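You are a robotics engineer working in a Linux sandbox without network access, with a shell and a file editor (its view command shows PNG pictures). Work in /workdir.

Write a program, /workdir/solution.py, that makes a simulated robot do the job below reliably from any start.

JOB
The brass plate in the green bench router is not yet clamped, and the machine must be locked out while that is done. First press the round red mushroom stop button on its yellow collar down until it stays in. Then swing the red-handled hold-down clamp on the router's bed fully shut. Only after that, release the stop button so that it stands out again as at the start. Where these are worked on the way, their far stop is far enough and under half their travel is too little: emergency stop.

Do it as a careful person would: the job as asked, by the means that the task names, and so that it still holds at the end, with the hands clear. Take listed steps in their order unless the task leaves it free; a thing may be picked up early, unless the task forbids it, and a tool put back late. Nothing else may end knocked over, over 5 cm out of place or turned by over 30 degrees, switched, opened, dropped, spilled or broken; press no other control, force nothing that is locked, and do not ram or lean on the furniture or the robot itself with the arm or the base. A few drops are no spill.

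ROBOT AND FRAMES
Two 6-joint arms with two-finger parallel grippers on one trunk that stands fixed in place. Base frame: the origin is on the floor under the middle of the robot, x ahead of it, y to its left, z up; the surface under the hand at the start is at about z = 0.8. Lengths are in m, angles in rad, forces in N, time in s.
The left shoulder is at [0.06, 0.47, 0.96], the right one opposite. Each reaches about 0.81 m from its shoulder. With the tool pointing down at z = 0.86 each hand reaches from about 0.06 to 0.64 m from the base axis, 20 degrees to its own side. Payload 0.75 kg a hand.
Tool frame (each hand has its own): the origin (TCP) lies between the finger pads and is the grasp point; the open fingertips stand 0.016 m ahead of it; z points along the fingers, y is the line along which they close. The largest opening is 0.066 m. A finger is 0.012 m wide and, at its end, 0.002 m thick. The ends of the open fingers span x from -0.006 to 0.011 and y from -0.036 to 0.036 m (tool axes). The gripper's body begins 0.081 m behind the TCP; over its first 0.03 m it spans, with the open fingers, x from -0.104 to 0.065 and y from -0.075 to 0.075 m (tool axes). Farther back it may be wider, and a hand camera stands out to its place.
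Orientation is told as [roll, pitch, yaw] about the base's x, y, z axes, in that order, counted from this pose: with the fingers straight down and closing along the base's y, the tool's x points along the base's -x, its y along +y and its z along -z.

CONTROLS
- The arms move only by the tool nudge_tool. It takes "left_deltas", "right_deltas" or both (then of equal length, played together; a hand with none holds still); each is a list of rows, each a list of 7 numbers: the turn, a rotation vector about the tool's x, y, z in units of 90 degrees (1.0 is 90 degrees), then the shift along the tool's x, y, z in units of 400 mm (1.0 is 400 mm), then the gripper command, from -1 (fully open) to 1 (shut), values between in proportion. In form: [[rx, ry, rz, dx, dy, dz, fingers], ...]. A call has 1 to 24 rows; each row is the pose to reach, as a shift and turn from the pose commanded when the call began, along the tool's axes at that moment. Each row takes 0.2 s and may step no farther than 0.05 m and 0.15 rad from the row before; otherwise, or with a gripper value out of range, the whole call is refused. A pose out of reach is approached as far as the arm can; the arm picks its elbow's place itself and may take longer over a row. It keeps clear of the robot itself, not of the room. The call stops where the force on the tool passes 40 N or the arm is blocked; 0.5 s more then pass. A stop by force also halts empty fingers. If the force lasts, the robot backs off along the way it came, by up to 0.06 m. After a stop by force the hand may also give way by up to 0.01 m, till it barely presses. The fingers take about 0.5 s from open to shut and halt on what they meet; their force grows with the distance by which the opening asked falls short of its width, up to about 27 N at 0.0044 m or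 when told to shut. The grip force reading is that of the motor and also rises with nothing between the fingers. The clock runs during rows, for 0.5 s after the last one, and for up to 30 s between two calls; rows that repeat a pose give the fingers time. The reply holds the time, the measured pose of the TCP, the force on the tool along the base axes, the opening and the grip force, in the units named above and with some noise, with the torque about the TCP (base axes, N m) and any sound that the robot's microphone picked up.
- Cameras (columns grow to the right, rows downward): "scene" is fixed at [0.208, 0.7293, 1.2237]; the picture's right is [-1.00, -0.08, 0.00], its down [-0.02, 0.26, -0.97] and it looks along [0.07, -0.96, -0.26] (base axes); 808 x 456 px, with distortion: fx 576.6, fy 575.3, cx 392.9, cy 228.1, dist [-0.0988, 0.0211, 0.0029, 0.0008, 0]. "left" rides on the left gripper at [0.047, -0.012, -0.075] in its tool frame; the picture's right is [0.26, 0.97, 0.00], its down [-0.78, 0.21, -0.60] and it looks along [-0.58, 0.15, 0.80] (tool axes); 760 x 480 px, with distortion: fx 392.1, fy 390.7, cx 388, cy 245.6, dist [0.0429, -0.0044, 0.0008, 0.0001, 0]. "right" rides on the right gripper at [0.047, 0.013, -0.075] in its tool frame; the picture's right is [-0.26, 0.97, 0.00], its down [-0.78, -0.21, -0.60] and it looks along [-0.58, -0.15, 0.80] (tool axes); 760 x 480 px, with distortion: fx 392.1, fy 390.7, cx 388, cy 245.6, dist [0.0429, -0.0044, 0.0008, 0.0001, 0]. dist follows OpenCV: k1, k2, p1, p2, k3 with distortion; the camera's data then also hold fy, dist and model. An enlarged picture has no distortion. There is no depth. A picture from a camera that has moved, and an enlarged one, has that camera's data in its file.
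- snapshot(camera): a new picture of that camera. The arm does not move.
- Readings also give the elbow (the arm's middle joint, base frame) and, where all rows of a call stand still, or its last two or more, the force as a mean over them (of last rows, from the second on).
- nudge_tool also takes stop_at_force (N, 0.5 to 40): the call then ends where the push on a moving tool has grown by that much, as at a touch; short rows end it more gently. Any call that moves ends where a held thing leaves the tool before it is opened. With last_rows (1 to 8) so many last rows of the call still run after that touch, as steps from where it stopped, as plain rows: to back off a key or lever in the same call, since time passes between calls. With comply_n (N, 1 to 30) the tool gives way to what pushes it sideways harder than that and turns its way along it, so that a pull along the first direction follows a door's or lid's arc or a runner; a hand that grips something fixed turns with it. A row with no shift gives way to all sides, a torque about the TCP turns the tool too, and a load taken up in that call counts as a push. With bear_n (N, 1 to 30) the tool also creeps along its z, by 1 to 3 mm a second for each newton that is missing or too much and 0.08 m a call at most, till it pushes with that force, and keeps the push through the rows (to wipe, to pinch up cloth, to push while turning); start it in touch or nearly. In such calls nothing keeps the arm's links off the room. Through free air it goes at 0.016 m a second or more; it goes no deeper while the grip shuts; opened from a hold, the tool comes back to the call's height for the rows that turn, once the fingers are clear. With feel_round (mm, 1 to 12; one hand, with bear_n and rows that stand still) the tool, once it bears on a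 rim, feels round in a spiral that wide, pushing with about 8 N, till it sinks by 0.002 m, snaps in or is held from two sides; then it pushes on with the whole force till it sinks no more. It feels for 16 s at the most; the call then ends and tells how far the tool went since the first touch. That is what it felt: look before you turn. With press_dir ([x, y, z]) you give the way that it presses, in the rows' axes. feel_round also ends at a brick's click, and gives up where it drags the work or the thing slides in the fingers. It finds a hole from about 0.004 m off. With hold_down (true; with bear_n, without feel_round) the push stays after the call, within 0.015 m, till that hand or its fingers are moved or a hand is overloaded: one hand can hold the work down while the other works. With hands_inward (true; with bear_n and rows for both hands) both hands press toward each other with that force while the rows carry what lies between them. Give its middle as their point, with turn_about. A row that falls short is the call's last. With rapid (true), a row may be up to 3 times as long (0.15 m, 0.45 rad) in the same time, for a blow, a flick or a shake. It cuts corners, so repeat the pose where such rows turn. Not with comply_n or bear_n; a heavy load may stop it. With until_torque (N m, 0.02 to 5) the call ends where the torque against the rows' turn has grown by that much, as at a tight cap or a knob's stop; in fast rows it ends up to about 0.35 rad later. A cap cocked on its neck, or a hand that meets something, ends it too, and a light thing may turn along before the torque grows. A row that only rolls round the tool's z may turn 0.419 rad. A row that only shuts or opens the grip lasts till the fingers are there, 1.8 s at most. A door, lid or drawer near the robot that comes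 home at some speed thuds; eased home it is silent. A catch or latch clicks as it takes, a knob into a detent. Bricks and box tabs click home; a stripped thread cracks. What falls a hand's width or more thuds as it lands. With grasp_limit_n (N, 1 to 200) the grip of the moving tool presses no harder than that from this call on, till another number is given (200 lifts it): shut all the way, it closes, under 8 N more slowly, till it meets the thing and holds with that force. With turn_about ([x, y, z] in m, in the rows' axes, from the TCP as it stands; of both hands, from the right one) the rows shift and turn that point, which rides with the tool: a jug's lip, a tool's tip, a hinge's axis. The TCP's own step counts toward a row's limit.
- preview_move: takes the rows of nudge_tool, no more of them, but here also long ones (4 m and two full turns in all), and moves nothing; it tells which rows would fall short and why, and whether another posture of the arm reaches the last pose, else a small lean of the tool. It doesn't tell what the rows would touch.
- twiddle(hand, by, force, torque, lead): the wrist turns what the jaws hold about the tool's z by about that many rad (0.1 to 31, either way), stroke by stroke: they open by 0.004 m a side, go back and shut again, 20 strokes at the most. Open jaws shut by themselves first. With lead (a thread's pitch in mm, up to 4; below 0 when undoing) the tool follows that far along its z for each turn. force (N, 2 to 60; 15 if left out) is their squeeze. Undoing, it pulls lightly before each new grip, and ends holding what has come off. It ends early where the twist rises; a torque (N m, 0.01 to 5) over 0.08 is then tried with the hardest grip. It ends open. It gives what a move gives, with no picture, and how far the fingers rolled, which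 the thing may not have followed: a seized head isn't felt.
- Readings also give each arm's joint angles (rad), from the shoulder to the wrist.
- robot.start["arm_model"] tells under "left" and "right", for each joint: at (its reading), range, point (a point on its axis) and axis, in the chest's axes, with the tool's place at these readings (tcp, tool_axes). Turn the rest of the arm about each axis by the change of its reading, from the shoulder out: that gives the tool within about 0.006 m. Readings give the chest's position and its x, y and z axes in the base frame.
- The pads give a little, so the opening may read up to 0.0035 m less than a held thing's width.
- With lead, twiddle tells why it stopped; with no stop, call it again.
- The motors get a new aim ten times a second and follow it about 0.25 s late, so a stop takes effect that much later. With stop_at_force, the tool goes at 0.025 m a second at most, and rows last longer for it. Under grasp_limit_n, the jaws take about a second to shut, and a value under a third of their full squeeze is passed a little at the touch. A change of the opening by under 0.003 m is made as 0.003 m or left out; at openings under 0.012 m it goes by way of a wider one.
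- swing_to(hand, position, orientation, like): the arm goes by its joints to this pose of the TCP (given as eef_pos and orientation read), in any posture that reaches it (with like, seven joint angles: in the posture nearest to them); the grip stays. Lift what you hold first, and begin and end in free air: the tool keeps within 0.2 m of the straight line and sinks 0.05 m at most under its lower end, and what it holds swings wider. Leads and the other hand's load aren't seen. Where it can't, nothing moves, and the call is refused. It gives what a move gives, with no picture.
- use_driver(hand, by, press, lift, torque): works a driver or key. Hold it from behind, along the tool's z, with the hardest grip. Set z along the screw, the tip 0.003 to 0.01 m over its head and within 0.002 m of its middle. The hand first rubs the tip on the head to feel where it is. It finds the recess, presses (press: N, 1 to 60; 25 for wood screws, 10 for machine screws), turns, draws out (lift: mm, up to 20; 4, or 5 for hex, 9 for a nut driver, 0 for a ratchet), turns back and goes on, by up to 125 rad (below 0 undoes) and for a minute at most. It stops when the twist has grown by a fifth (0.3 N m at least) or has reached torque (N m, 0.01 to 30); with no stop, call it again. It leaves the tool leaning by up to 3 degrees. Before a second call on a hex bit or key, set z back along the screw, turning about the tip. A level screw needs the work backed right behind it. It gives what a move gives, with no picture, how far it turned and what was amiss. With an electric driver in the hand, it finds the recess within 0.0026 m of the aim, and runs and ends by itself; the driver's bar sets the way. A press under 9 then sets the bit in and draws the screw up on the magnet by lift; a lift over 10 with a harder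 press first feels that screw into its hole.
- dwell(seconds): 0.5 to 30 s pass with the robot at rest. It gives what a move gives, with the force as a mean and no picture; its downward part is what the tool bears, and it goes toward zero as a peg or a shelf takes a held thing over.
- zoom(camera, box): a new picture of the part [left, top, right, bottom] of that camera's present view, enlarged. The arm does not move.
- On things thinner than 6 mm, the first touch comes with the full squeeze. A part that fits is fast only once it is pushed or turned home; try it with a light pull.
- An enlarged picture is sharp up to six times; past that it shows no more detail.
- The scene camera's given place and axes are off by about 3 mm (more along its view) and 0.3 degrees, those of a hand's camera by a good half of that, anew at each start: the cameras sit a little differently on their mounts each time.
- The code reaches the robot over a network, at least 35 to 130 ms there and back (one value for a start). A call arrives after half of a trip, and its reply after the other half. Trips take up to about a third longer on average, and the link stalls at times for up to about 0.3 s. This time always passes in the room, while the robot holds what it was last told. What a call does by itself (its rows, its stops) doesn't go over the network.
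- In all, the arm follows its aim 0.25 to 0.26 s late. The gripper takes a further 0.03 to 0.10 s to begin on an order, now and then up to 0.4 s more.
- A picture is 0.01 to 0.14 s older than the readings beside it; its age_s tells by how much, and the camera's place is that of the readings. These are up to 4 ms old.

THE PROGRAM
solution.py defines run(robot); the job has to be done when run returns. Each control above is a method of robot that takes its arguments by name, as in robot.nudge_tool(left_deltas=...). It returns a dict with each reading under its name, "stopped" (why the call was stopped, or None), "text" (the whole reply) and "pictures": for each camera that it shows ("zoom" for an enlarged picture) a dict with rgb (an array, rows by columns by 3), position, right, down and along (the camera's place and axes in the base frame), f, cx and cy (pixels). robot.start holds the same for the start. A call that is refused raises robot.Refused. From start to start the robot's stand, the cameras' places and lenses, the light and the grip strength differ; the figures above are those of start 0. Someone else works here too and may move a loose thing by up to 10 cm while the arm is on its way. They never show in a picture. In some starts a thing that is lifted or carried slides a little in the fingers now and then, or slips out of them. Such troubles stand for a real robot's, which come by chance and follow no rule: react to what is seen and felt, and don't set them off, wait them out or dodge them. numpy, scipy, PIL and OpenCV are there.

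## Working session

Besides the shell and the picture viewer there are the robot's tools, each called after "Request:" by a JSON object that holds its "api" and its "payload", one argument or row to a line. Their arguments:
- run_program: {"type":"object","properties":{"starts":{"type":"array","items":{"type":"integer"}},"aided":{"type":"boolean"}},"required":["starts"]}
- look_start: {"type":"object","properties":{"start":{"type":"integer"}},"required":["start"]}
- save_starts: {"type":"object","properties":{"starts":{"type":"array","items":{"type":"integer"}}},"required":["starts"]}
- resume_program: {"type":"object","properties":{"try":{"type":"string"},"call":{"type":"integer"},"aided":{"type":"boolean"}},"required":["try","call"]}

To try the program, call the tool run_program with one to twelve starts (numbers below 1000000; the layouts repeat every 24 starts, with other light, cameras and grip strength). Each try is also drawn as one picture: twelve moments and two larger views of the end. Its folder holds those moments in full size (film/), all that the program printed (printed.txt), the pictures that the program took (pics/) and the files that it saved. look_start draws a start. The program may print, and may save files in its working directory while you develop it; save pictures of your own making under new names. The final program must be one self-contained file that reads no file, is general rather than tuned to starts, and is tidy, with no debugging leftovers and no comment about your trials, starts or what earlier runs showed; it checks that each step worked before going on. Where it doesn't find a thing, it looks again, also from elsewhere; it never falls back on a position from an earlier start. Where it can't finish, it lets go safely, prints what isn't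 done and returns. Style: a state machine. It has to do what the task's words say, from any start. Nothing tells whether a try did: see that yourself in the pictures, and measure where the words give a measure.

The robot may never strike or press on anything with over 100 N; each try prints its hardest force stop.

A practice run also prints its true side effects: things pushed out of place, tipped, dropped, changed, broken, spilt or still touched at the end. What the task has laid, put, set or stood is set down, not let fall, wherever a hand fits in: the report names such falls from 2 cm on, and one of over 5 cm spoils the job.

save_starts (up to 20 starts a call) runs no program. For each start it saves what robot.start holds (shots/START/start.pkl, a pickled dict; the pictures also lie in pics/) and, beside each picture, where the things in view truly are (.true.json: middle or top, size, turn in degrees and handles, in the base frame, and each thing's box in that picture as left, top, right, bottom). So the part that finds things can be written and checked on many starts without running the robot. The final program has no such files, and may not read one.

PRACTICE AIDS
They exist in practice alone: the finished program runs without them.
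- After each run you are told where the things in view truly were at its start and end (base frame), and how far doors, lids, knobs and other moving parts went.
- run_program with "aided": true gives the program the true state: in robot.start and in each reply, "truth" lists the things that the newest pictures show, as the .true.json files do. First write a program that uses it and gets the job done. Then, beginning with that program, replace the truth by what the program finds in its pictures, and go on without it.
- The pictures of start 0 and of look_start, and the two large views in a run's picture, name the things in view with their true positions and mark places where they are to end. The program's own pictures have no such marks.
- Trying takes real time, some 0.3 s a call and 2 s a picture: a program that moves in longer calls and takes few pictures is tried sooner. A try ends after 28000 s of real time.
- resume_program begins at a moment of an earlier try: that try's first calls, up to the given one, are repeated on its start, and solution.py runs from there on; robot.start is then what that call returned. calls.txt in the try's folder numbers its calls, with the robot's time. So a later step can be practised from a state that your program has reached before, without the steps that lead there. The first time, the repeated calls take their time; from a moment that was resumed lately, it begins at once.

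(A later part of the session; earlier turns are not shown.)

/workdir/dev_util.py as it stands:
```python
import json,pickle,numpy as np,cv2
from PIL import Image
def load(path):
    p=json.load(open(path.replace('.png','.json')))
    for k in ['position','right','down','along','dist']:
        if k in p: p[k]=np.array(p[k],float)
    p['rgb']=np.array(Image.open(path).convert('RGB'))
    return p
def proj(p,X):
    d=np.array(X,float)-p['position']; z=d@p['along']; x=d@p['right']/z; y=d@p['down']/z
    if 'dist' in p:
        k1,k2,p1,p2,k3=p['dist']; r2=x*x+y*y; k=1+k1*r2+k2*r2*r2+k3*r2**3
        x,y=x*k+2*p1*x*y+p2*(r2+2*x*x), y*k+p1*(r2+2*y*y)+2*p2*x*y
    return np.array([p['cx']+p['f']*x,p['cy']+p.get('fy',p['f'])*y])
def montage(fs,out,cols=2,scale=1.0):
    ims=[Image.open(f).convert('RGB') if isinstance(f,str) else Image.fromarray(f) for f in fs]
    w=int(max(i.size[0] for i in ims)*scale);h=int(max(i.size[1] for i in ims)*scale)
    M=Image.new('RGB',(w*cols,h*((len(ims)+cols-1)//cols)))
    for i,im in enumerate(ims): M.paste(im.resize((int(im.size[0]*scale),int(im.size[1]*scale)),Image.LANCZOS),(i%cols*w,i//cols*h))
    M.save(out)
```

View /tmp/a.png

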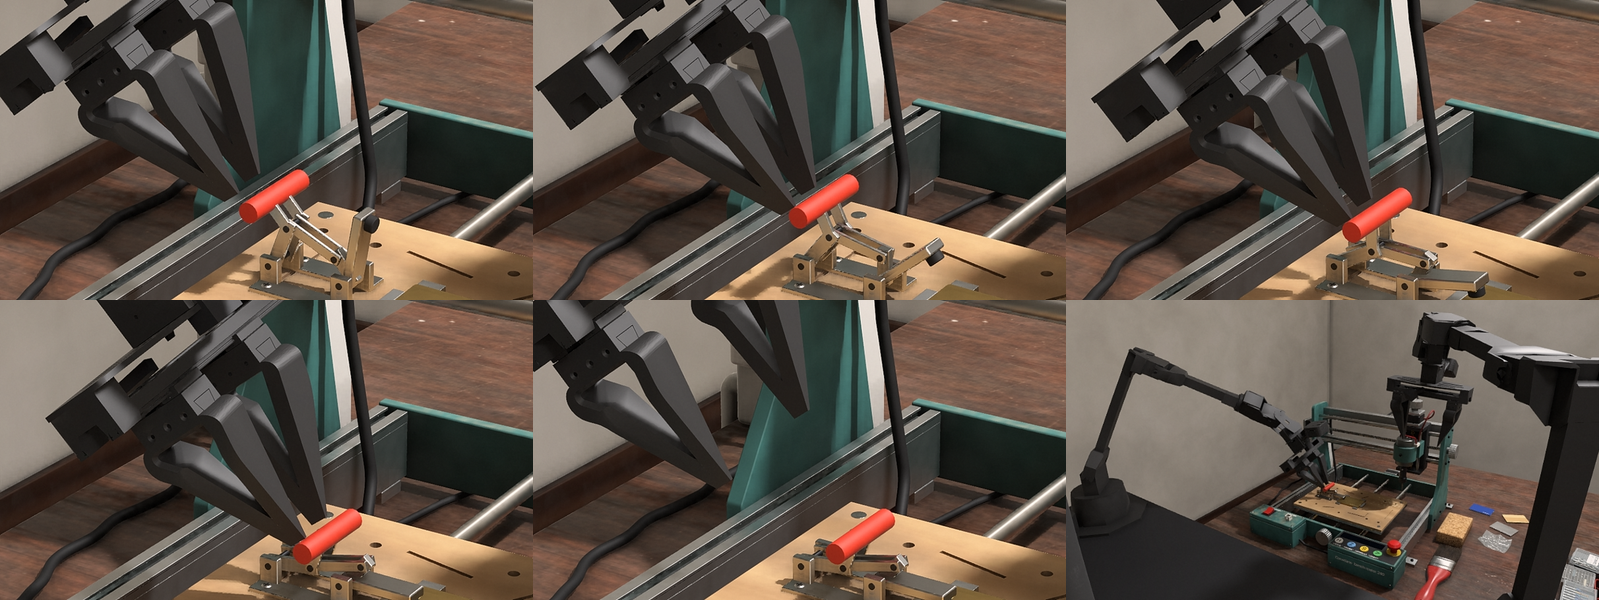

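View /tmp/b.png

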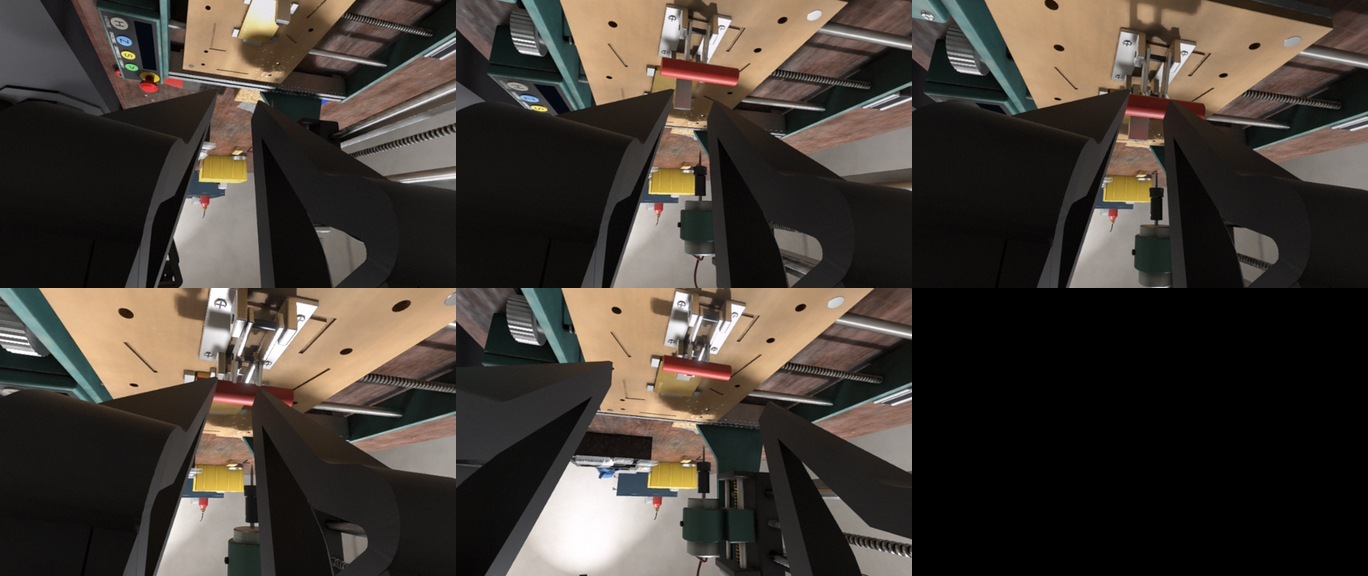

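```bash
cd /workdir; cat > dims.py <<'EOF'
from dev_util import *
from scipy.optimize import least_squares
import glob
np.set_printoptions(precision=2,suppress=True)
def mask(p,near):
    im=cv2.GaussianBlur(p['rgb'].astype(np.float32),(0,0),0.8)
    red=(im[...,0]-np.maximum(im[...,1],im[...,2]))/(im[...,0]+10)
    m=(red>0.5).astype(np.uint8)
    m=cv2.morphologyEx(m,cv2.MORPH_OPEN,np.ones((3,3)))
    cs,_=cv2.findContours(m,cv2.RETR_EXTERNAL,cv2.CHAIN_APPROX_NONE)
    cs=[c[:,0].astype(float) for c in cs if cv2.contourArea(c)>500]
    return min(cs,key=lambda c:np.linalg.norm(c.mean(0)-near))
th=np.linspace(0,2*np.pi,72,endpoint=False);D=np.c_[np.cos(th),np.sin(th)]
def P(p,X):
    d=X-p['position'];z=d@p['along'];return np.c_[p['cx']+p['f']*(d@p['right'])/z,p['cy']+p['f']*(d@p['down'])/z]
for f,c in [('003_start4/pics/002_zoom',[0.42,0.044,0.904]),('003_start2/pics/003_zoom',[0.42,0.094,0.904]),('008_start4/pics/035_zoom',[0.42,0.015,0.891])]:
    p=load('runs/'+f+'.png');c=np.array(c);o=mask(p,proj(p,c));h=(o@D.T).max(0)+0.5
    def res(q):
        r,l=q[:2]/1e3
        X=np.vstack([c+np.c_[np.full(72,s*l/2),r*D] for s in(-1,1)])
        return ((P(p,X)+q[2:])@D.T).max(0)-h
    s=least_squares(res,[5,40,0,0],loss='soft_l1');print(f,s.x,np.abs(s.fun).mean(),p['f']/((c-p['position'])@p['along'])/1e3)
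out=[]
for f,c in [('003_start4/pics/001_zoom',[0.289,-0.221,0.875]),('003_start2/pics/001_zoom',[0.289,-0.171,0.875])]:
    p=load('runs/'+f+'.png');c=np.array(c);o=mask(p,proj(p,c))
    k=p['f']/((c-p['position'])@p['along'])/1e3
    print(f,'width',(np.ptp(o[:,0])+1)/k)
    u=proj(p,c);off=np.array([(o[:,0].max()+o[:,0].min())/2-u[0],0])
    S=5;x0,y0=int(u[0]+off[0]-75),int(u[1]-55)
    im=cv2.resize(p['rgb'][y0:y0+150,x0:x0+150],None,fx=S,fy=S,interpolation=cv2.INTER_CUBIC)
    rings=[(0.010,0.002),(0.014,-0.002),(0.014,-0.005),(0.007,-0.019),(0.015,-0.019)]
    top=P(p,c+np.c_[rings[0][0]*D,np.full(72,rings[0][1])])[:,1].min(); off[1]=o[:,1].min()-0.5-top;print(off/k)
    for r,z in rings:
        q=(P(p,c+np.c_[r*D,np.full(72,z)])+off-[x0,y0]+0.5)*S
        cv2.polylines(im,[q.astype(np.int32)],True,(0,255,255),1)
    out.append(im)
montage(out,'/tmp/a.png',2)
EOF
python3 dims.py
```

```text
003_start4/pics/002_zoom [ 5.07 44.14  6.25  6.79] 0.32992248392235823 2.9522784556083668
003_start2/pics/003_zoom [  4.96  44.49 -11.47   8.73] 0.41023210363156415 4.926085169769122Traceback (most recent call last):
  File "/workdir/dims.py", line 17, in <module>
    p=load('runs/'+f+'.png');c=np.array(c);o=mask(p,proj(p,c));h=(o@D.T).max(0)+0.5
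  File "/workdir/dev_util.py", line 4, in load
    p=json.load(open(path.replace('.png','.json')))
                ~~~~^^^^^^^^^^^^^^^^^^^^^^^^^^^^^^
FileNotFoundError: [Errno 2] No such file or directory: 'runs/008_start4/pics/035_zoom.json'
```

View /tmp/a.png

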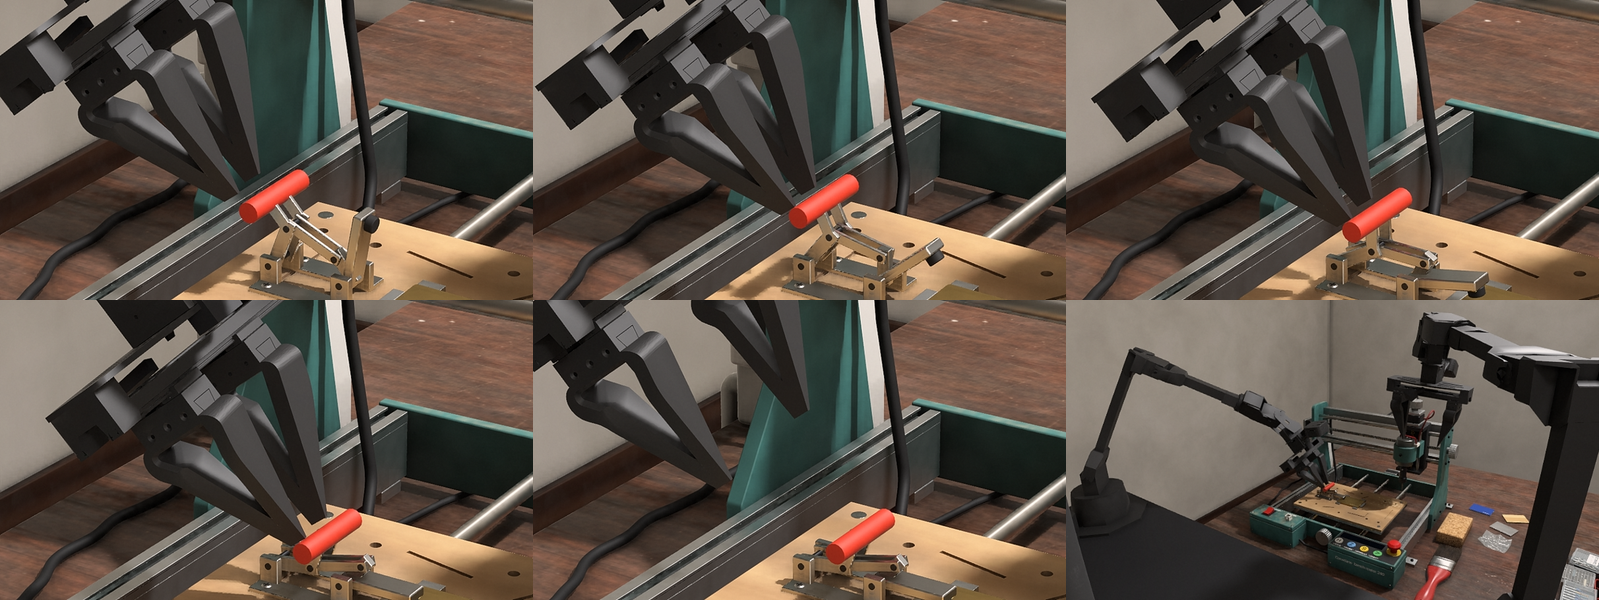

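```bash
cd /workdir; F=$(ls runs/008_start4/pics/*zoom.png | tail -1 | xargs basename | sed 's/.png//'); sed -i "s/035_zoom/$F/" dims.py; python3 dims.py && mv /tmp/a.png /tmp/c.png
```

```text
003_start4/pics/002_zoom [ 5.07 44.14  6.25  6.79] 0.32992248392235823 2.9522784556083668
003_start2/pics/003_zoom [  4.96  44.49 -11.47   8.73] 0.41023210363156415 4.926085169769122
008_start4/pics/037_zoom [ 5.   43.53  4.92  7.95] 0.4013416071694341 3.3544181446182044
003_start4/pics/001_zoom width 28.083131931673503
[ 0.45 -0.52]
003_start2/pics/001_zoom width 28.838353042876903
[-2.76 -1.2 ]
```

View /tmp/c.png

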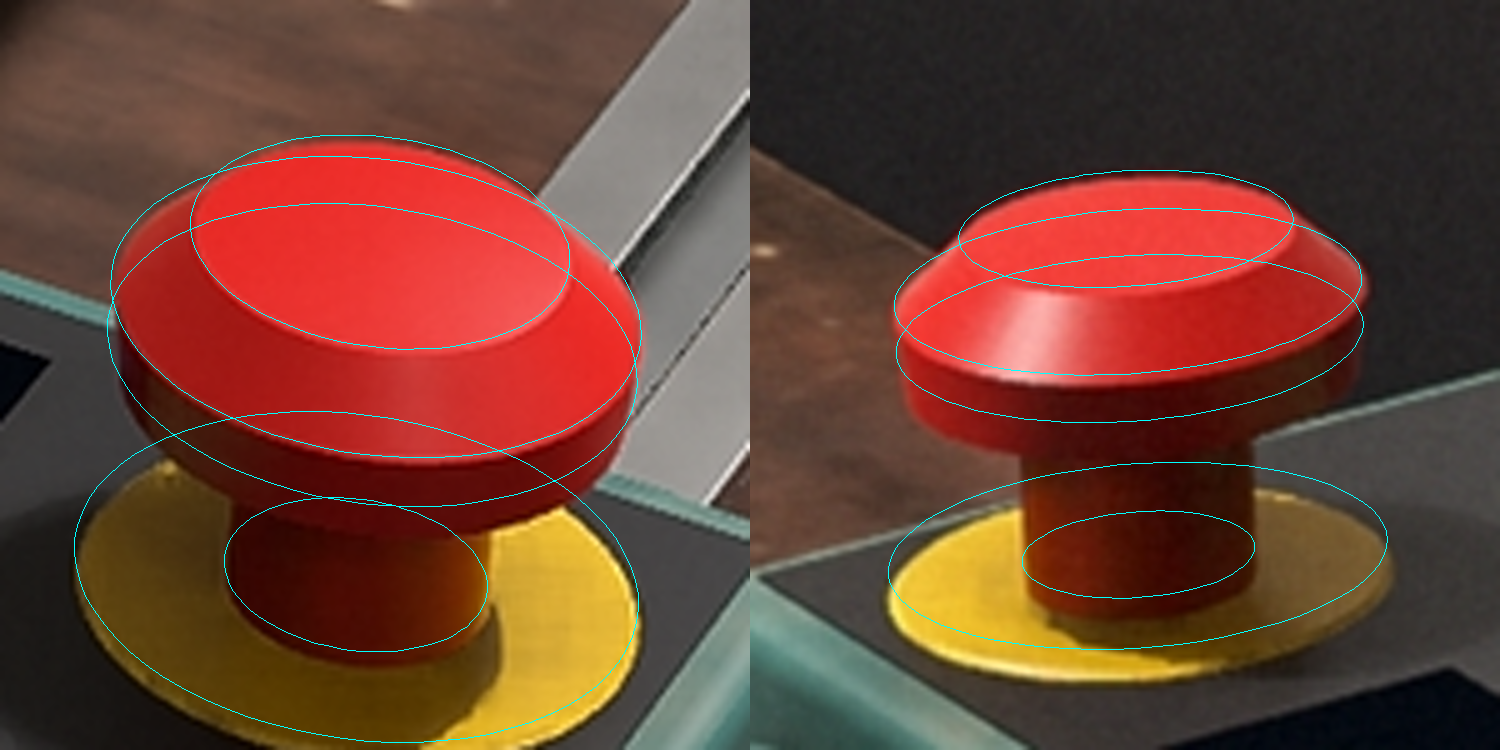

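```bash
cd /workdir; cat > part_vision.py <<'EOF'
"""Lock the router out, shut its hold-down clamp, and release the lock-out.

The right hand presses the mushroom button in and later pulls it out; the left hand
pushes the clamp's handle through its arc. Both parts are located with the hand cameras,
by fitting their outlines, and are measured again after each step to see that it worked.
"""
from dataclasses import dataclass

import cv2
import numpy as np
from scipy.optimize import least_squares
from scipy.spatial import cKDTree
from scipy.spatial.transform import Rotation

UP = np.array([0.0, 0.0, 1.0])

# The gripper (m).
FINGERS_DOWN = np.diag([-1.0, 1.0, -1.0])
FULL_OPENING = 0.066
TIP_AHEAD = 0.016

# The stop button (m): circles as (radius, depth under the cap's top).
CAP_CIRCLES = ((0.010, 0.0), (0.014, 0.004), (0.0136, 0.009))
CAP_RADIUS = 0.014
COLLAR_CIRCLES = ((0.015, 0.016), (0.015, 0.022))
BUTTON_TRAVEL = 0.006

# The clamp's handle (m, rad): a cross bar on a lever that leans toward the plate to shut.
BAR_RADIUS = 0.005
BAR_LENGTH = 0.044
LEVER_LENGTH = 0.0303
LEAN_OPEN = np.radians(-7.6)
LEAN_SHUT = np.radians(55.4)

_ANGLES = np.linspace(0.0, 2 * np.pi, 48, endpoint=False)
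UNIT_CIRCLE = np.column_stack([np.cos(_ANGLES), np.sin(_ANGLES)])


class StepFailed(Exception):
    """A step of the job cannot be done."""


def unit(vector):
    return np.asarray(vector, float) / np.linalg.norm(vector)


# ---------------------------------------------------------------- seeing

class View:
    """A picture with its camera. 'Flat' points are free of distortion, in pixels."""

    def __init__(self, picture):
        self.rgb = cv2.GaussianBlur(np.asarray(picture["rgb"], np.float32), (0, 0), 0.7)
        self.height, self.width = self.rgb.shape[:2]
        self.origin = np.asarray(picture["position"], float)
        self.axes = np.column_stack([picture[k] for k in ("right", "down", "along")])
        self.f = float(picture["f"])
        self.matrix = np.array([[self.f, 0.0, picture["cx"]],
                                [0.0, picture.get("fy", self.f), picture["cy"]],
                                [0.0, 0.0, 1.0]])
        self.dist = np.asarray(picture.get("dist", np.zeros(5)), float)

    def flatten(self, pixels):
        pixels = np.asarray(pixels, float).reshape(-1, 1, 2)
        return cv2.undistortPoints(pixels, self.matrix, self.dist)[:, 0] * self.f

    def ray(self, flat):
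        """The direction of a flat point, scaled to one unit of depth."""
        return self.axes @ np.append(np.asarray(flat) / self.f, 1.0)

    def flat_of(self, points):
        local = (points - self.origin) @ self.axes
        return self.f * local[:, :2] / np.maximum(local[:, 2:], 0.01)

    def pixels_of(self, points):
        local = (points - self.origin) @ self.axes
        return cv2.projectPoints(local, np.zeros(3), np.zeros(3), self.matrix, self.dist)[0][:, 0]

    def region(self, points):
        """The mask of the convex shape that these points span."""
        mask = np.zeros((self.height, self.width), np.uint8)
        corners = np.round(np.clip(self.pixels_of(points), -1e4, 1e4)).astype(np.int32)
        cv2.fillConvexPoly(mask, cv2.convexHull(corners), 1)
        return mask > 0

    def red_contours(self):
        """Outlines of red patches, from a strict to a lenient idea of red."""
        red, green, blue = np.moveaxis(self.rgb, 2, 0)
        redness = (red - np.maximum(green, blue) - 0.5 * np.maximum(green - blue, 0)) / (red + 25)
        kernel = np.ones((3, 3), np.uint8)
        for level in (0.48, 0.38, 0.28):
            mask = cv2.morphologyEx((redness > level).astype(np.uint8), cv2.MORPH_OPEN, kernel)
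            mask = cv2.morphologyEx(mask, cv2.MORPH_CLOSE, kernel)
            found, _ = cv2.findContours(mask, cv2.RETR_EXTERNAL, cv2.CHAIN_APPROX_NONE)
            for contour in sorted(found, key=cv2.contourArea, reverse=True)[:8]:
                if cv2.contourArea(contour) > (self.f / 40) ** 2:
                    yield contour[:, 0]

    def yellow(self):
        red, green, blue = np.moveaxis(self.rgb, 2, 0)
        return (green > 0.55 * red) & (green < 1.1 * red) & (green - blue > 0.45 * green + 5)


def circles(top, profile):
    """Points on level circles under a point."""
    return np.vstack([top + np.column_stack([radius * UNIT_CIRCLE, np.full(len(UNIT_CIRCLE), -depth)])
                      for radius, depth in profile])


class Button:
    """The mushroom cap. Its pose is the middle of its top."""
    name = "stop button"

    @staticmethod
    def points(pose):
        return circles(pose[:3], CAP_CIRCLES)

    @staticmethod
    def guess(view, contour):
        filled = np.zeros((view.height, view.width), np.uint8)
        cv2.fillPoly(filled, [contour], 1)
        _, radius, _, centre = cv2.minMaxLoc(cv2.distanceTransform(np.pad(filled, 1), cv2.DIST_L2, 5))
        ray = view.ray(view.flatten(np.array(centre) - 1)[0])
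        return view.origin + ray * CAP_RADIUS * view.f / radius + 0.005 * UP

    @staticmethod
    def strain(pose):
        return []

    @classmethod
    def confirmed(cls, view, pose):
        """A yellow collar shows beside the cap."""
        cap = view.region(cls.points(pose))
        beside = view.region(circles(pose[:3], COLLAR_CIRCLES)) & ~cap
        return (view.yellow() & beside).sum() > max(0.1 * beside.sum(), 0.01 * cap.sum())


class Handle:
    """The clamp's cross bar. Its pose is its middle, its heading and its slope."""
    name = "clamp handle"

    @staticmethod
    def axis(pose):
        heading, slope = pose[3:]
        return np.array([np.cos(heading) * np.cos(slope), np.sin(heading) * np.cos(slope), np.sin(slope)])

    @classmethod
    def points(cls, pose):
        axis = cls.axis(pose)
        side = unit(np.cross(UP, axis))
        ring = BAR_RADIUS * UNIT_CIRCLE @ np.array([side, np.cross(axis, side)])
        return np.vstack([pose[:3] + ring + end * axis * BAR_LENGTH / 2 for end in (-1, 1)])

    @staticmethod
    def guess(view, contour):
        centre, sides, angle = cv2.minAreaRect(view.flatten(contour).astype(np.float32))
        angle = np.radians(angle + (90 if sides[1] > sides[0] else 0))
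        half = np.array([np.cos(angle), np.sin(angle)]) * (max(sides) - 0.3 * min(sides)) / 2
        rays = [view.ray(np.array(centre) + end * half) for end in (-1, 1)]
        first, second = (ray / max(-ray[2], 0.05) for ray in rays)
        span = second - first
        middle = view.origin + (first + second) / 2 * BAR_LENGTH / np.linalg.norm(span)
        return np.append(middle, [np.arctan2(span[1], span[0]), 0.0])

    @staticmethod
    def strain(pose):
        """The bar lies level, as far as the hand's lean is known."""
        return [pose[4] / np.radians(3)]

    @staticmethod
    def confirmed(view, pose):
        return abs(pose[4]) < np.radians(15)


@dataclass
class Sighting:
    """A part's pose, and the share of its outline that the picture bears out."""
    pose: np.ndarray
    support: float


def fit_outline(view, part, contour):
    """Pose the part so that its outline lies on the contour; stray stretches count little."""
    inside = ((contour > 0) & (contour < [view.width - 1, view.height - 1])).all(axis=1)
    if inside.sum() < 20:
        return None
    edge = view.flatten(contour[inside])
    sample = edge[::max(1, len(edge) // 150)]
    pose = part.guess(view, contour)
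    pixels_per_mm = 0.001 * view.f / np.linalg.norm(pose[:3] - view.origin)

    def outline(pose):
        return cv2.convexHull(view.flat_of(part.points(pose)).astype(np.float32))[:, 0].astype(float)

    def misfit(pose, tolerance):
        corners = outline(pose)
        sides = np.roll(corners, -1, axis=0) - corners
        normals = sides[:, ::-1] * [1, -1] / np.maximum(np.linalg.norm(sides, axis=1), 1e-9)[:, None]
        outside = (sample @ normals.T - (corners * normals).sum(axis=1)).max(axis=1) + 0.5
        return np.append(outside / tolerance, part.strain(pose))

    def slopes(pose, tolerance):
        steps = np.diag([2e-5, 2e-5, 2e-5, 1e-3, 1e-3][:len(pose)])
        here = misfit(pose, tolerance)
        return np.column_stack([(misfit(pose + step, tolerance) - here) / step.sum() for step in steps])

    for tolerance in (1.5 * pixels_per_mm, max(0.7, 0.15 * pixels_per_mm)):
        pose = least_squares(misfit, pose, slopes, args=(tolerance,), loss="cauchy",
                             x_scale="jac", max_nfev=20).x
    corners = outline(pose)
    corners = np.vstack([corners, corners[0]])
    run = np.append(0, np.cumsum(np.linalg.norm(np.diff(corners, axis=0), axis=1)))
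    marks = np.linspace(0, run[-1], 100, endpoint=False)
    rim = np.column_stack([np.interp(marks, run, corners[:, k]) for k in (0, 1)])
    gaps, _ = cKDTree(edge).query(rim)
    return Sighting(pose, float(np.mean(gaps < 1.0 + 0.4 * pixels_per_mm)))


def detect(view, part, plausible, least_support):
    """The best sighting of the part at a plausible place, or None."""
    fits = (fit_outline(view, part, contour) for contour in view.red_contours())
    good = [fit for fit in fits if fit and fit.support >= least_support
            and plausible(fit.pose[:3]) and part.confirmed(view, fit.pose)]
    return max(good, key=lambda fit: fit.support, default=None)
EOF
cat > t_vis.py <<'EOF'
from part_vision import *
from dev_util import *
import time
np.set_printoptions(precision=0,suppress=True)
for s in range(24):
    T={}
    for c in ['scene','left','right']:
        for t in json.load(open(f'shots/{s}/pics/000_{c}.true.json'))['things']: T[t['name']]=t
    line=f'{s:2d}'
    for c,part,n in [('right',Button,'emergency stop'),('left',Handle,'router hold-down')]:
        v=View(load(f'shots/{s}/pics/000_{c}.png'));X=np.array(T[n]['handles'][0])
        t0=time.time()
        fits=[f for f in (fit_outline(v,part,k) for k in v.red_contours()) if f]
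        ok=[f for f in fits if np.linalg.norm(f.pose[:3]-X)<0.06]
        bad=[f for f in fits if np.linalg.norm(f.pose[:3]-X)>=0.06]
        b=max(ok,key=lambda f:f.support,default=None); w=max(bad,key=lambda f:f.support,default=None)
        line+=f" | {[(f.support,int(part.confirmed(v,f.pose))) for f in ok]} {b and (b.pose[:3]-X)*1e3} bad {w and (w.support,int(part.confirmed(v,w.pose)),round(float(w.pose[2]),2))} {time.time()-t0:.1f}s"
    print(line)
EOF
python3 t_vis.py
```

```text
 0 | [(0.95, 1), (1.0, 1), (1.0, 1)] [-11.  16.   1.] bad (0.23, 0, 1.12) 0.2s | [(0.99, 1), (0.99, 1), (0.97, 1)] [ 18.  -3. -45.] bad (0.28, 1, 0.19) 0.1s
 1 | [(1.0, 1), (0.98, 1), (1.0, 1)] [-9. 16. -5.] bad (0.19, 0, 1.01) 0.2s | [(0.97, 1), (1.0, 1)] [-4.  1. 22.] bad (0.54, 1, 0.62) 0.1s
 2 | [(0.77, 1), (0.96, 1), (1.0, 1)] [13. -8. 11.] bad (0.25, 0, 1.11) 0.2s | [(1.0, 1), (0.99, 1)] [12. 20. -8.] bad (0.97, 1, 0.86) 0.2s
 3 | [(0.82, 1), (0.99, 1), (1.0, 1)] [-10.   5.   4.] bad (0.26, 0, 1.12) 0.2s | [(1.0, 1), (1.0, 1)] [18.  3. -5.] bad (0.58, 1, 0.65) 0.1s
 4 | [] None bad (0.39, 0, 0.59) 0.2s | [(0.79, 0), (1.0, 1), (0.98, 1)] [ -1.  -6. -15.] bad (0.36, 1, 1.0) 0.2s
 5 | [(0.76, 1), (0.91, 1), (1.0, 1)] [ 1. -6. 10.] bad (0.31, 0, 0.81) 0.2s | [(1.0, 1), (1.0, 1), (0.99, 1)] [ 14.  19. -44.] bad (0.57, 1, 0.63) 0.1s
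 6 | [(0.79, 1), (0.98, 1), (1.0, 1)] [12.  4.  6.] bad (0.12, 0, 1.13) 0.2s | [(1.0, 1), (1.0, 1)] [17. -4. -1.] bad (1.0, 0, 0.86) 0.1s
 7 | [(0.99, 1), (0.98, 1), (0.99, 1)] [12.  7. -6.] bad (0.28, 0, 1.04) 0.2s | [(1.0, 0), (1.0, 1), (1.0, 1)] [ 33.  -3. -49.] bad (0.56, 1, 0.62) 0.2s
 8 | [(0.72, 1), (0.76, 1), (0.99, 1)] [-5. -7. 10.] bad (0.3, 0, 0.84) 0.2s | [(0.97, 1), (1.0, 1)] [-13.  16.  15.] bad (0.57, 0, 0.83) 0.1s
 9 | [(0.99, 1), (1.0, 1), (1.0, 1)] [ 4. 11. -2.] bad (0.25, 0, 1.11) 0.2s | [(1.0, 1), (1.0, 1)] [ 11. -12. -12.] bad (0.98, 0, 0.86) 0.1s
10 | [] None bad (0.52, 0, 0.55) 0.2s | [(0.78, 0), (1.0, 1), (1.0, 1)] [ 13. -12.   2.] bad (0.54, 1, 0.65) 0.1s
11 | [(0.67, 0), (0.66, 0), (0.63, 0)] [ -2. -15.  -2.] bad (0.55, 0, 0.57) 0.2s | [(1.0, 1), (1.0, 1), (1.0, 1)] [ 17.  -1. -43.] bad (0.59, 1, 0.62) 0.1s
12 | [(0.82, 1), (1.0, 1), (1.0, 1)] [  5. -19.   0.] bad (0.14, 0, 1.12) 0.2s | [(1.0, 1), (1.0, 1)] [  9.   2. -13.] bad (0.57, 1, 0.66) 0.1s
13 | [(1.0, 1), (1.0, 1), (1.0, 1)] [14. -4. -7.] bad (0.59, 0, 0.62) 0.2s | [(0.58, 0), (0.99, 1), (0.98, 1)] [ -7.  -8. -12.] bad (0.48, 1, 0.48) 0.1s
14 | [(0.74, 1), (0.84, 1), (1.0, 1)] [3. 7. 8.] bad (0.35, 0, 0.84) 0.2s | [(1.0, 1), (1.0, 1)] [ -3.   3. -12.] bad (0.57, 0, 0.82) 0.1s
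15 | [(0.79, 1), (0.97, 1), (1.0, 1)] [14.  3. 11.] bad (0.1, 0, 1.16) 0.1s | [(0.98, 1), (1.0, 1), (0.99, 1)] [ 5. -6. -9.] bad (0.38, 1, 0.67) 0.1s
16 | [(0.18, 0), (0.57, 0), (0.57, 0), (0.57, 0)] [ -7.   9. -12.] bad (0.75, 0, 0.48) 0.3s | [(0.99, 1), (0.97, 1)] [ 20. -12.  -9.] bad (0.63, 0, 0.84) 0.1s
17 | [(0.79, 1), (0.91, 1), (1.0, 1)] [  1. -13.   8.] bad (0.27, 0, 1.12) 0.2s | [(0.99, 1), (1.0, 1), (1.0, 1)] [ 3.  4. -5.] bad (0.59, 1, 0.61) 0.1s
18 | [(0.74, 1), (0.75, 1), (0.74, 1)] [-20.  -5.   5.] bad (0.21, 0, 1.13) 0.2s | [(1.0, 1), (0.97, 1)] [16.  3. -7.] bad (0.57, 1, 0.61) 0.1s
19 | [(0.7, 1), (0.83, 1), (1.0, 1)] [11.  2.  5.] bad (0.27, 0, 0.82) 0.2s | [(1.0, 1), (1.0, 1), (1.0, 1)] [ 27.   4. -41.] bad (0.56, 1, 0.62) 0.1s
20 | [(1.0, 1), (0.98, 1), (0.98, 1)] [ 2. -9. -1.] bad (0.65, 0, 0.5) 0.2s | [(0.98, 1), (0.99, 1)] [-41. -10.  19.] bad (0.77, 1, 0.84) 0.1s
21 | [(0.51, 0), (0.51, 0), (0.51, 0)] [-2. -4. -2.] bad (0.62, 0, 0.59) 0.2s | [(0.99, 1), (1.0, 1)] [-15.   2.  12.] bad (0.97, 0, 0.84) 0.1s
22 | [(1.0, 1), (0.98, 1), (1.0, 1)] [ -3. -12.  -1.] bad (0.68, 0, 0.54) 0.2s | [(0.99, 1), (1.0, 1), (1.0, 1)] [ -7. -10.  -9.] bad (0.57, 1, 0.61) 0.1s
23 | [(0.17, 0)] [  1. -39.  40.] bad (0.67, 0, 0.51) 0.2s | [(1.0, 1), (1.0, 1), (1.0, 1)] [ 10. -19. -42.] bad (0.55, 1, 0.63) 0.1s
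```

```bash
cd /workdir; python3 - <<'EOF'
s=open('part_vision.py').read()
s=s.replace('''        return np.append(outside / tolerance, part.strain(pose))
''','''        softened = np.sign(outside) * np.sqrt(np.log1p((outside / tolerance) ** 2) * 12 / len(sample))
        return np.append(softened, part.strain(pose))
''')
s=s.replace('''        pose = least_squares(misfit, pose, slopes, args=(tolerance,), loss="cauchy",
                             x_scale="jac", max_nfev=20).x
''','''        pose = least_squares(misfit, pose, slopes, args=(tolerance,), x_scale="jac", max_nfev=25).x
''')
open('part_vision.py','w').write(s)
EOF
python3 t_vis.py | cut -d'|' -f1,3
```

```text
 0 | [(0.97, 1), (0.99, 1), (0.97, 1)] [  1.  -1. -12.] bad (0.56, 1, 0.38) 0.2s
 1 | [(0.97, 1), (1.0, 1)] [ 1.  0. 15.] bad (0.39, 1, 0.85) 0.2s
 2 | [(0.96, 1), (1.0, 1), (0.98, 1)] [11. 20. -7.] bad (0.58, 1, 0.61) 0.2s
 3 | [(0.55, 1), (1.0, 1), (1.0, 1)] [16.  3. -1.] bad (0.36, 1, 1.01) 0.1s
 4 | [(0.77, 1), (1.0, 1), (0.98, 1)] [ -2.  -6. -14.] bad (0.36, 1, 1.0) 0.1s
 5 | [(1.0, 1), (1.0, 1), (1.0, 1)] [  8.  18. -34.] bad (0.6, 1, 0.64) 0.1s
 6 | [(0.92, 1), (0.99, 1), (1.0, 1)] [-1. -7. 21.] bad (0.37, 1, 1.0) 0.1s
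 7 | [(0.98, 1), (1.0, 1), (1.0, 1)] [  7.   0. -11.] bad (0.39, 1, 0.99) 0.1s
 8 | [(0.55, 1), (0.97, 1), (1.0, 1)] [-4. 17.  1.] bad (0.57, 1, 0.62) 0.2s
 9 | [(0.96, 1), (1.0, 1), (1.0, 1)] [  9. -12.  -9.] bad (0.56, 1, 0.64) 0.2s
10 | [(0.79, 1), (1.0, 1), (0.99, 1)] [ 10. -12.   6.] bad (0.55, 1, 0.65) 0.2s
11 | [(1.0, 1), (1.0, 1), (1.0, 1)] [  8.  -1. -30.] bad (0.39, 1, 0.99) 0.1s
12 | [(0.54, 1), (1.0, 1), (1.0, 1)] [  7.   2. -11.] bad (0.36, 1, 0.99) 0.1s
13 | [(0.54, 1), (1.0, 1), (0.98, 1)] [ -8.  -8. -11.] bad (0.35, 1, 0.61) 0.2s
14 | [(0.56, 1), (1.0, 1), (1.0, 1)] [ -2.   3. -13.] bad (0.36, 1, 1.0) 0.1s
15 | [(0.97, 1), (1.0, 1), (0.98, 1)] [  5.  -6. -10.] bad (0.21, 1, 0.98) 0.2s
16 | [(0.61, 1), (0.92, 1), (0.97, 1)] [ 2. -9. 14.] bad (0.3, 1, 0.99) 0.1s
17 | [(0.98, 1), (1.0, 1), (1.0, 1)] [ 3.  4. -6.] bad (0.36, 1, 0.99) 0.1s
18 | [(0.53, 1), (0.99, 1), (0.96, 1)] [12.  3. -0.] bad (0.57, 1, 0.61) 0.1s
19 | [(1.0, 1), (1.0, 1), (1.0, 1)] [ 18.   2. -27.] bad (0.57, 1, 0.64) 0.2s
20 | [(0.74, 1), (0.97, 1), (0.93, 1)] [-22. -15. -17.] bad (0.59, 1, 0.33) 0.1s
21 | [(0.99, 1), (0.99, 1), (1.0, 1)] [-5.  3. -2.] bad (0.38, 1, 1.0) 0.1s
22 | [(1.0, 1), (1.0, 1), (1.0, 1)] [  5. -11. -29.] bad (0.36, 1, 0.99) 0.1s
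23 | [(0.99, 1), (1.0, 1), (1.0, 1)] [ -8. -19. -13.] bad (0.36, 1, 0.99) 0.1s
```

```bash
cd /workdir; cat > part_motion.py <<'EOF'


# ---------------------------------------------------------------- moving

class Hand:
    """One arm with its gripper and camera. It keeps track of the pose that it was told."""

    def __init__(self, robot, side):
        self.robot = robot
        self.side = side
        self.reading = robot.start
        self.home = self.position
        self.aim, self.aim_axes = self.position, self.axes
        self.opening = FULL_OPENING
        self.trim = np.zeros(3)

    @property
    def position(self):
        return np.array(self.reading[f"{self.side}_eef_pos"], float)

    @property
    def axes(self):
        return Rotation.from_euler("xyz", self.reading[f"{self.side}_orientation"]).as_matrix() @ FINGERS_DOWN

    @property
    def force(self):
        return np.array(self.reading[f"{self.side}_ft_force"], float)

    @property
    def width(self):
        return self.reading[f"{self.side}_grip_width"]

    @property
    def stopped(self):
        return bool(self.reading["stopped"])

    @property
    def heard_click(self):
        return any(line.startswith("heard") and "click" in line for line in self.reading["text"].splitlines())

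    def move(self, position, axes=None, stride=0.025, rest=0):
        """Go along a straight line, then stand for some rows. False if the move was stopped."""
        axes = self.aim_axes if axes is None else axes
        while True:
            shift = self.aim_axes.T @ (position - self.aim)
            turn = Rotation.from_matrix(self.aim_axes.T @ axes).as_rotvec()
            needed = max(1, int(np.ceil(max(np.linalg.norm(shift) / stride, np.linalg.norm(turn) / 0.12))))
            count = min(needed, 24 - rest)
            whole = np.append(turn / (np.pi / 2), shift / 0.4)
            fingers = 1.0 - 2.0 * self.opening / FULL_OPENING
            rows = [[*(whole * k / needed).tolist(), fingers] for k in range(1, count + 1)]
            self.reading = self.robot.nudge_tool(**{f"{self.side}_deltas": rows + rows[-1:] * rest})
            if self.stopped:
                self.aim, self.aim_axes, self.trim = self.position, self.axes, np.zeros(3)
                return False
            self.aim = self.aim + self.aim_axes @ shift * count / needed
            self.aim_axes = self.aim_axes @ Rotation.from_rotvec(turn * count / needed).as_matrix()
            if count == needed:
                return True

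    def travel(self, position, axes=None):
        """Go through free air and come to rest."""
        self.trim = np.zeros(3)
        if not self.move(position, axes, rest=2):
            raise StepFailed(f"the {self.side} arm met something on its way")

    def steer(self, position):
        """Take a short step, learning how far the soft arm lags and making up for it."""
        if not self.move(position + self.trim, stride=0.01):
            return False
        self.trim = np.clip(self.trim + 0.6 * (position - self.position), -0.012, 0.012)
        return True

    def set_fingers(self, opening):
        self.opening = opening
        self.move(self.aim, rest=3)

    def back_off(self, distance):
        """Draw the fingers straight back."""
        self.trim = np.zeros(3)
        self.move(self.position - distance * self.aim_axes[:, 2])

    def look(self, part, plausible):
        """Find the part in a new picture and measure it in an enlarged one. Its pose, or None."""
        view = View(self.robot.snapshot(camera=self.side)["pictures"][self.side])
        rough = detect(view, part, plausible, 0.7)
        if rough is None:
            return None
        pixels = view.pixels_of(part.points(rough.pose))
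        size = np.array([view.width, view.height])
        half = size / 2 * np.clip(1.5 * (np.ptp(pixels, axis=0) / size).max(), 1 / 6, 0.9)
        centre = np.clip((pixels.min(axis=0) + pixels.max(axis=0)) / 2, half, size - half)
        box = [int(value) for value in np.append(centre - half, centre + half)]
        view = View(self.robot.zoom(camera=self.side, box=box)["pictures"]["zoom"])
        fine = detect(view, part, plausible, 0.75)
        return None if fine is None else fine.pose


class Fix:
    """A part's place, from sightings at several distances with the hand turned the same way.

    The hand truly leans some degrees from its reading, which throws a sighting off in
    proportion to its distance. The lean and the place are solved for together.
    """

    def __init__(self):
        self.matrix = [np.hstack([np.zeros((3, 3)), np.eye(3) / np.radians(4)])]
        self.values = [np.zeros(3)]
        self.place = self.lean = self.pose = None

    def add(self, pose, tool_position):
        offset = pose[:3] - tool_position
        weight = 1.0 / (0.0003 + 0.005 * np.linalg.norm(offset))
        self.matrix.append(weight * np.hstack([np.eye(3), np.cross(np.eye(3), offset)]))
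        self.values.append(weight * pose[:3])
        solution = np.linalg.lstsq(np.vstack(self.matrix), np.concatenate(self.values), rcond=None)[0]
        self.place, self.lean, self.pose = solution[:3], solution[3:], pose

    def true(self, vector):
        """A direction or offset as the hand reads it, put right."""
        return vector + np.cross(self.lean, vector)


def search(hand, part, plausible):
    """Look for the part from where the hand began, then from places around that."""
    outward = 1.0 if hand.side == "left" else -1.0
    shifts = ((0, 0), (-0.06, 0), (-0.06, 0.07), (0, 0.14), (-0.11, 0.14), (-0.11, 0), (-0.06, -0.04), (0.04, 0.04))
    for ahead, aside in shifts:
        if ahead or aside:
            hand.travel(hand.home + [ahead, aside * outward, 0.0])
        pose = hand.look(part, plausible)
        if pose is not None:
            return pose
    raise StepFailed(f"the {part.name} was not found")


def close_in(hand, part, place, axes):
    """Near the part along the fingers, measuring it on the way. The hand ends close before it."""
    if hand.opening < FULL_OPENING:
        hand.set_fingers(FULL_OPENING)
    fix = Fix()
    for distance, room in ((0.13, 0.07), (0.085, 0.04), (0.045, 0.025)):
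        for shift in ((0, 0), (0.015, 0), (0, 0.012), (0, -0.012), (-0.015, 0), (0.035, 0)):
            hand.travel(place + axes @ [shift[0] + 0.1 * distance, shift[1], -distance], axes)
            pose = hand.look(part, lambda seen: np.linalg.norm(seen - place) < room)
            if pose is not None:
                break
        else:
            raise StepFailed(f"the {part.name} was lost from view")
        fix.add(pose, hand.position)
        place = fix.place
    return fix


# ---------------------------------------------------------------- the job

class Job:
    """A state machine: each state does one step or checks it, and returns the next state."""

    TRIES = 4

    def __init__(self, robot):
        self.robot = robot
        self.left, self.right = Hand(robot, "left"), Hand(robot, "right")
        self.to_do = ["press the stop button in", "shut the clamp", "release the stop button"]
        self.tries = 0
        self.button = None        # the latest fix of the button
        self.button_out = None    # the height of its top when it stands out
        self.handle = None        # the latest fix of the handle
        self.pivot = None         # the middle of the lever's axle
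        self.swing = None         # the level direction in which the handle shuts
        self.push_axes = None     # the left hand's axes for pushing it

    def run(self):
        state = self.find_button
        try:
            while state:
                state = state()
        except (StepFailed, self.robot.Refused) as trouble:
            print(f"Stopped: {trouble}. Not done: {'; '.join(self.to_do) or 'clear the hands'}.")
            self.let_go()
        else:
            print("Done: the clamp was shut under lock-out, and the stop button is released.")

    def count_try(self):
        self.tries += 1
        if self.tries > self.TRIES:
            raise StepFailed(f"{self.TRIES} tries to {self.to_do[0]} came to nothing")

    def tick_off(self):
        self.to_do.pop(0)
        self.tries = 0

    def button_depth(self):
        """Measure the button anew: how far in it is."""
        self.button = close_in(self.right, Button, self.button.place, FINGERS_DOWN)
        return self.button_out - self.button.place[2]

    def over_button(self, height):
        """Where the right hand has its fingertips that high over the button's top."""
        return self.button.place + height * UP + TIP_AHEAD * self.button.true(UP)

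    def handle_lean(self):
        """The lever's lean from upright, toward shut, at the latest fix."""
        lever = self.handle.place - self.pivot
        return np.arctan2(lever @ self.swing, lever @ UP)

    def lever(self, lean):
        return LEVER_LENGTH * (np.sin(lean) * self.swing + np.cos(lean) * UP)

    def on_handle(self, lean):
        """Where the left hand has its fingertips on the bar at that lean.

        While the lever is upright they are kept a little low, so as not to ride over it.
        """
        bar = self.handle.place + self.lever(lean) - self.lever(self.handle_lean())
        low = np.interp(lean, [LEAN_OPEN, np.radians(25)], [0.003, 0.0])
        return bar - (TIP_AHEAD + BAR_RADIUS) * self.handle.true(self.push_axes[:, 2]) - low * UP

    # The states, in their order.

    def find_button(self):
        pose = search(self.right, Button, lambda seen: 0.78 < seen[2] < 0.98)
        self.button = close_in(self.right, Button, pose[:3], FINGERS_DOWN)
        self.button_out = self.button.place[2]
        return self.press_button

    def press_button(self):
        self.count_try()
        hand = self.right
        hand.set_fingers(0.0)
        for height in (0.016, 0.011, 0.007, 0.004):
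            hand.steer(self.over_button(height))
        idle, clicked = hand.force[2], False
        for height in np.arange(0.002, -0.026, -0.002):
            if not hand.move(self.over_button(height) + hand.trim):
                break
            clicked = clicked or hand.heard_click
            if hand.force[2] - idle > (10 if clicked else 22):
                break
        hand.back_off(0.05)
        return self.check_pressed

    def check_pressed(self):
        depth = self.button_depth()
        print(f"The stop button is {depth * 1000:.1f} mm in.")
        if depth < 0.65 * BUTTON_TRAVEL:
            return self.press_button
        self.tick_off()
        self.right.back_off(0.06)
        return self.find_handle

    def find_handle(self):
        button = self.button.place

        def plausible(seen):
            return -0.03 < seen[2] - button[2] < 0.09 and 0.15 < np.linalg.norm(seen - button) < 0.45

        def swing_of(axis, place):
            """The handle shuts across its bar, toward the plate, which is on the button's side."""
            across = unit(np.cross(UP, axis))
            return across * np.sign(across @ (button - place))

        pose = search(self.left, Handle, plausible)
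        swing = swing_of(Handle.axis(pose), pose[:3])
        away = np.cross(UP, swing) * np.sign(np.cross(UP, swing)[0])
        fingers = unit(np.sin(PUSH_TILT) * swing - np.cos(PUSH_TILT) * UP + 0.15 * away)
        camera_side = -np.cos(PUSH_TILT) * swing - np.sin(PUSH_TILT) * UP
        self.push_axes = np.column_stack([camera_side, np.cross(fingers, camera_side), fingers])
        self.handle = close_in(self.left, Handle, pose[:3], self.push_axes)
        self.swing = swing_of(self.handle.true(Handle.axis(self.handle.pose)), self.handle.place)
        self.pivot = self.handle.place - self.lever(LEAN_OPEN)
        return self.shut_clamp

    def shut_clamp(self):
        self.count_try()
        hand = self.left
        hand.set_fingers(0.0)
        first = min(self.handle_lean(), LEAN_SHUT) - np.radians(28)
        bite = LEAN_SHUT - np.radians(20)
        hand.steer(self.on_handle(first) - 0.008 * self.push_axes[:, 2])
        for lean in np.linspace(first, bite, 2 + int((bite - first) / np.radians(7))):
            if not hand.steer(self.on_handle(lean)):
                break
        else:
            self.push_over_centre(bite)
        hand.back_off(0.05)
        return self.check_clamp

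    def push_over_centre(self, lean):
        """Push on in small steps, till the lever has snapped over and sits on its stop."""
        hand = self.left
        way = unit(self.lever(LEAN_SHUT + np.pi / 2))
        idle = hand.force @ way
        for lean in np.arange(lean, LEAN_SHUT + np.radians(35), np.radians(2.5))[1:]:
            beyond = LEVER_LENGTH * max(lean - LEAN_SHUT, 0.0)
            if not hand.move(self.on_handle(min(lean, LEAN_SHUT)) + beyond * way + hand.trim):
                return
            if idle - hand.force @ way > 18:
                return

    def check_clamp(self):
        self.handle = close_in(self.left, Handle, self.pivot + self.lever(LEAN_SHUT), self.push_axes)
        short = np.degrees(LEAN_SHUT - self.handle_lean())
        print(f"The clamp's handle is {short:.1f} degrees short of shut.")
        if short > 6:
            return self.shut_clamp
        self.tick_off()
        self.left.back_off(0.10)
        self.button_depth()
        return self.release_button

    def release_button(self):
        self.count_try()
        hand = self.right
        hand.set_fingers(0.05)
        if self.reach_round_button():
            hand.set_fingers(0.0)
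            if abs(hand.width - 2 * CAP_RADIUS) < 0.006:
                self.pull_button()
            hand.set_fingers(0.05)
        hand.back_off(0.06)
        return self.check_released

    def reach_round_button(self):
        """Lower the open fingers beside the cap. False if they come down on something."""
        hand = self.right
        hand.steer(self.over_button(0.014))
        idle = hand.force[2]
        return all(hand.steer(self.over_button(height)) and hand.force[2] - idle < 12
                   for height in (0.008, 0.003, -0.002, -0.006, -0.009))

    def pull_button(self):
        """Pull up in small steps, till the button has come out to its stop."""
        hand = self.right
        start, clicked = hand.position[2], False
        for _ in range(16):
            if not hand.move(hand.aim + 0.002 * UP) or hand.width < 2 * CAP_RADIUS - 0.006:
                return
            clicked = clicked or hand.heard_click
            out = clicked and hand.position[2] - start > BUTTON_TRAVEL - 0.001
            if -hand.force[2] > (16 if out else 30):
                return

    def check_released(self):
        depth = self.button_depth()
        print(f"The stop button is {depth * 1000:.1f} mm in.")
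        if depth > 0.3 * BUTTON_TRAVEL:
            return self.release_button
        self.tick_off()
        return self.clear_hands

    def clear_hands(self):
        self.right.back_off(0.12)
        return None

    def let_go(self):
        """Open a hand that may hold the button, and draw both hands back from the machine."""
        for hand in (self.right, self.left):
            try:
                hand.set_fingers(max(hand.opening, 0.05) if hand is self.right else hand.opening)
                if hand.position[2] < hand.home[2] - 0.08:
                    hand.back_off(0.08)
            except self.robot.Refused as refusal:
                print(f"The {hand.side} hand could not be drawn back: {refusal}")


def run(robot):
    Job(robot).run()
EOF
python3 - <<'EOF'
s=open('/workdir/part_vision.py').read()
s=s.replace('''LEAN_SHUT = np.radians(55.4)
''','''LEAN_SHUT = np.radians(55.4)
PUSH_TILT = np.radians(40)
''')
open('/workdir/part_vision.py','w').write(s)
EOF
cat > part_dev.py <<'EOF'


# ---- development wrapper
import pickle
np.set_printoptions(precision=1,suppress=True,linewidth=220)
_LOG=open('log.txt','w')
def L(*a): print(*a,file=_LOG,flush=True)
_move=Hand.move
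def _m(self,position,*a,**k):
    ok=_move(self,position,*a,**k); r=self.reading
    T={t['name']:t for t in r.get('truth',[])}
    extra=[l[:70] for l in r['text'].split('\n') if not l.startswith(('left','right','chest','time_s','stops so'))]
    import sys
    who=[f for f in (sys._getframe(i).f_code.co_name for i in (1,2))]
    L(f"{self.side[0]} {who[1][:12]}/{who[0][:12]} t={r['time_s']} p={self.position*1e3} lag={(self.aim-self.position)*1e3} F={self.force} |F|={np.linalg.norm(self.force):.0f} w={self.width} {extra or ''}",[T[k]['now'] for k in ['emergency stop','router hold-down'] if k in T])
    return ok
Hand.move=_m
_add=Fix.add
def _a(self,pose,tp):
    _add(self,pose,tp); L('FIX seen',pose[:3]*1e3,np.degrees(pose[3:]),'tool',tp*1e3,'place',self.place*1e3,'lean',np.degrees(self.lean))
Fix.add=_a
_detect=detect
def detect(view,part,pl,ls):
    r=_detect(view,part,pl,ls); L('  see',part.name,int(view.f),r and (r.support,r.pose[:3]*1e3)); return r
_print=print
def print(*a,**k):
    _print(*a,**k)
    if 'file' not in k: L('>>>',*a)
EOF
cat > build.sh <<'EOF'
#!/bin/bash
cd /workdir
if [ "$1" = final ]; then cat part_vision.py part_motion.py > solution.py; else cat part_vision.py part_motion.py part_dev.py $1 > solution.py; fi
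python3 -m py_compile solution.py
EOF
chmod +x build.sh; ./build.sh
python3 - <<'EOF'
import numpy as np
v=np.array([1.,2,3]);w=np.array([.1,.2,-.3])
print(np.cross(np.eye(3),v)@w, -np.cross(w,v))
EOF
```

```text
[-1.2  0.6  0. ] [-1.2  0.6 -0. ]
```

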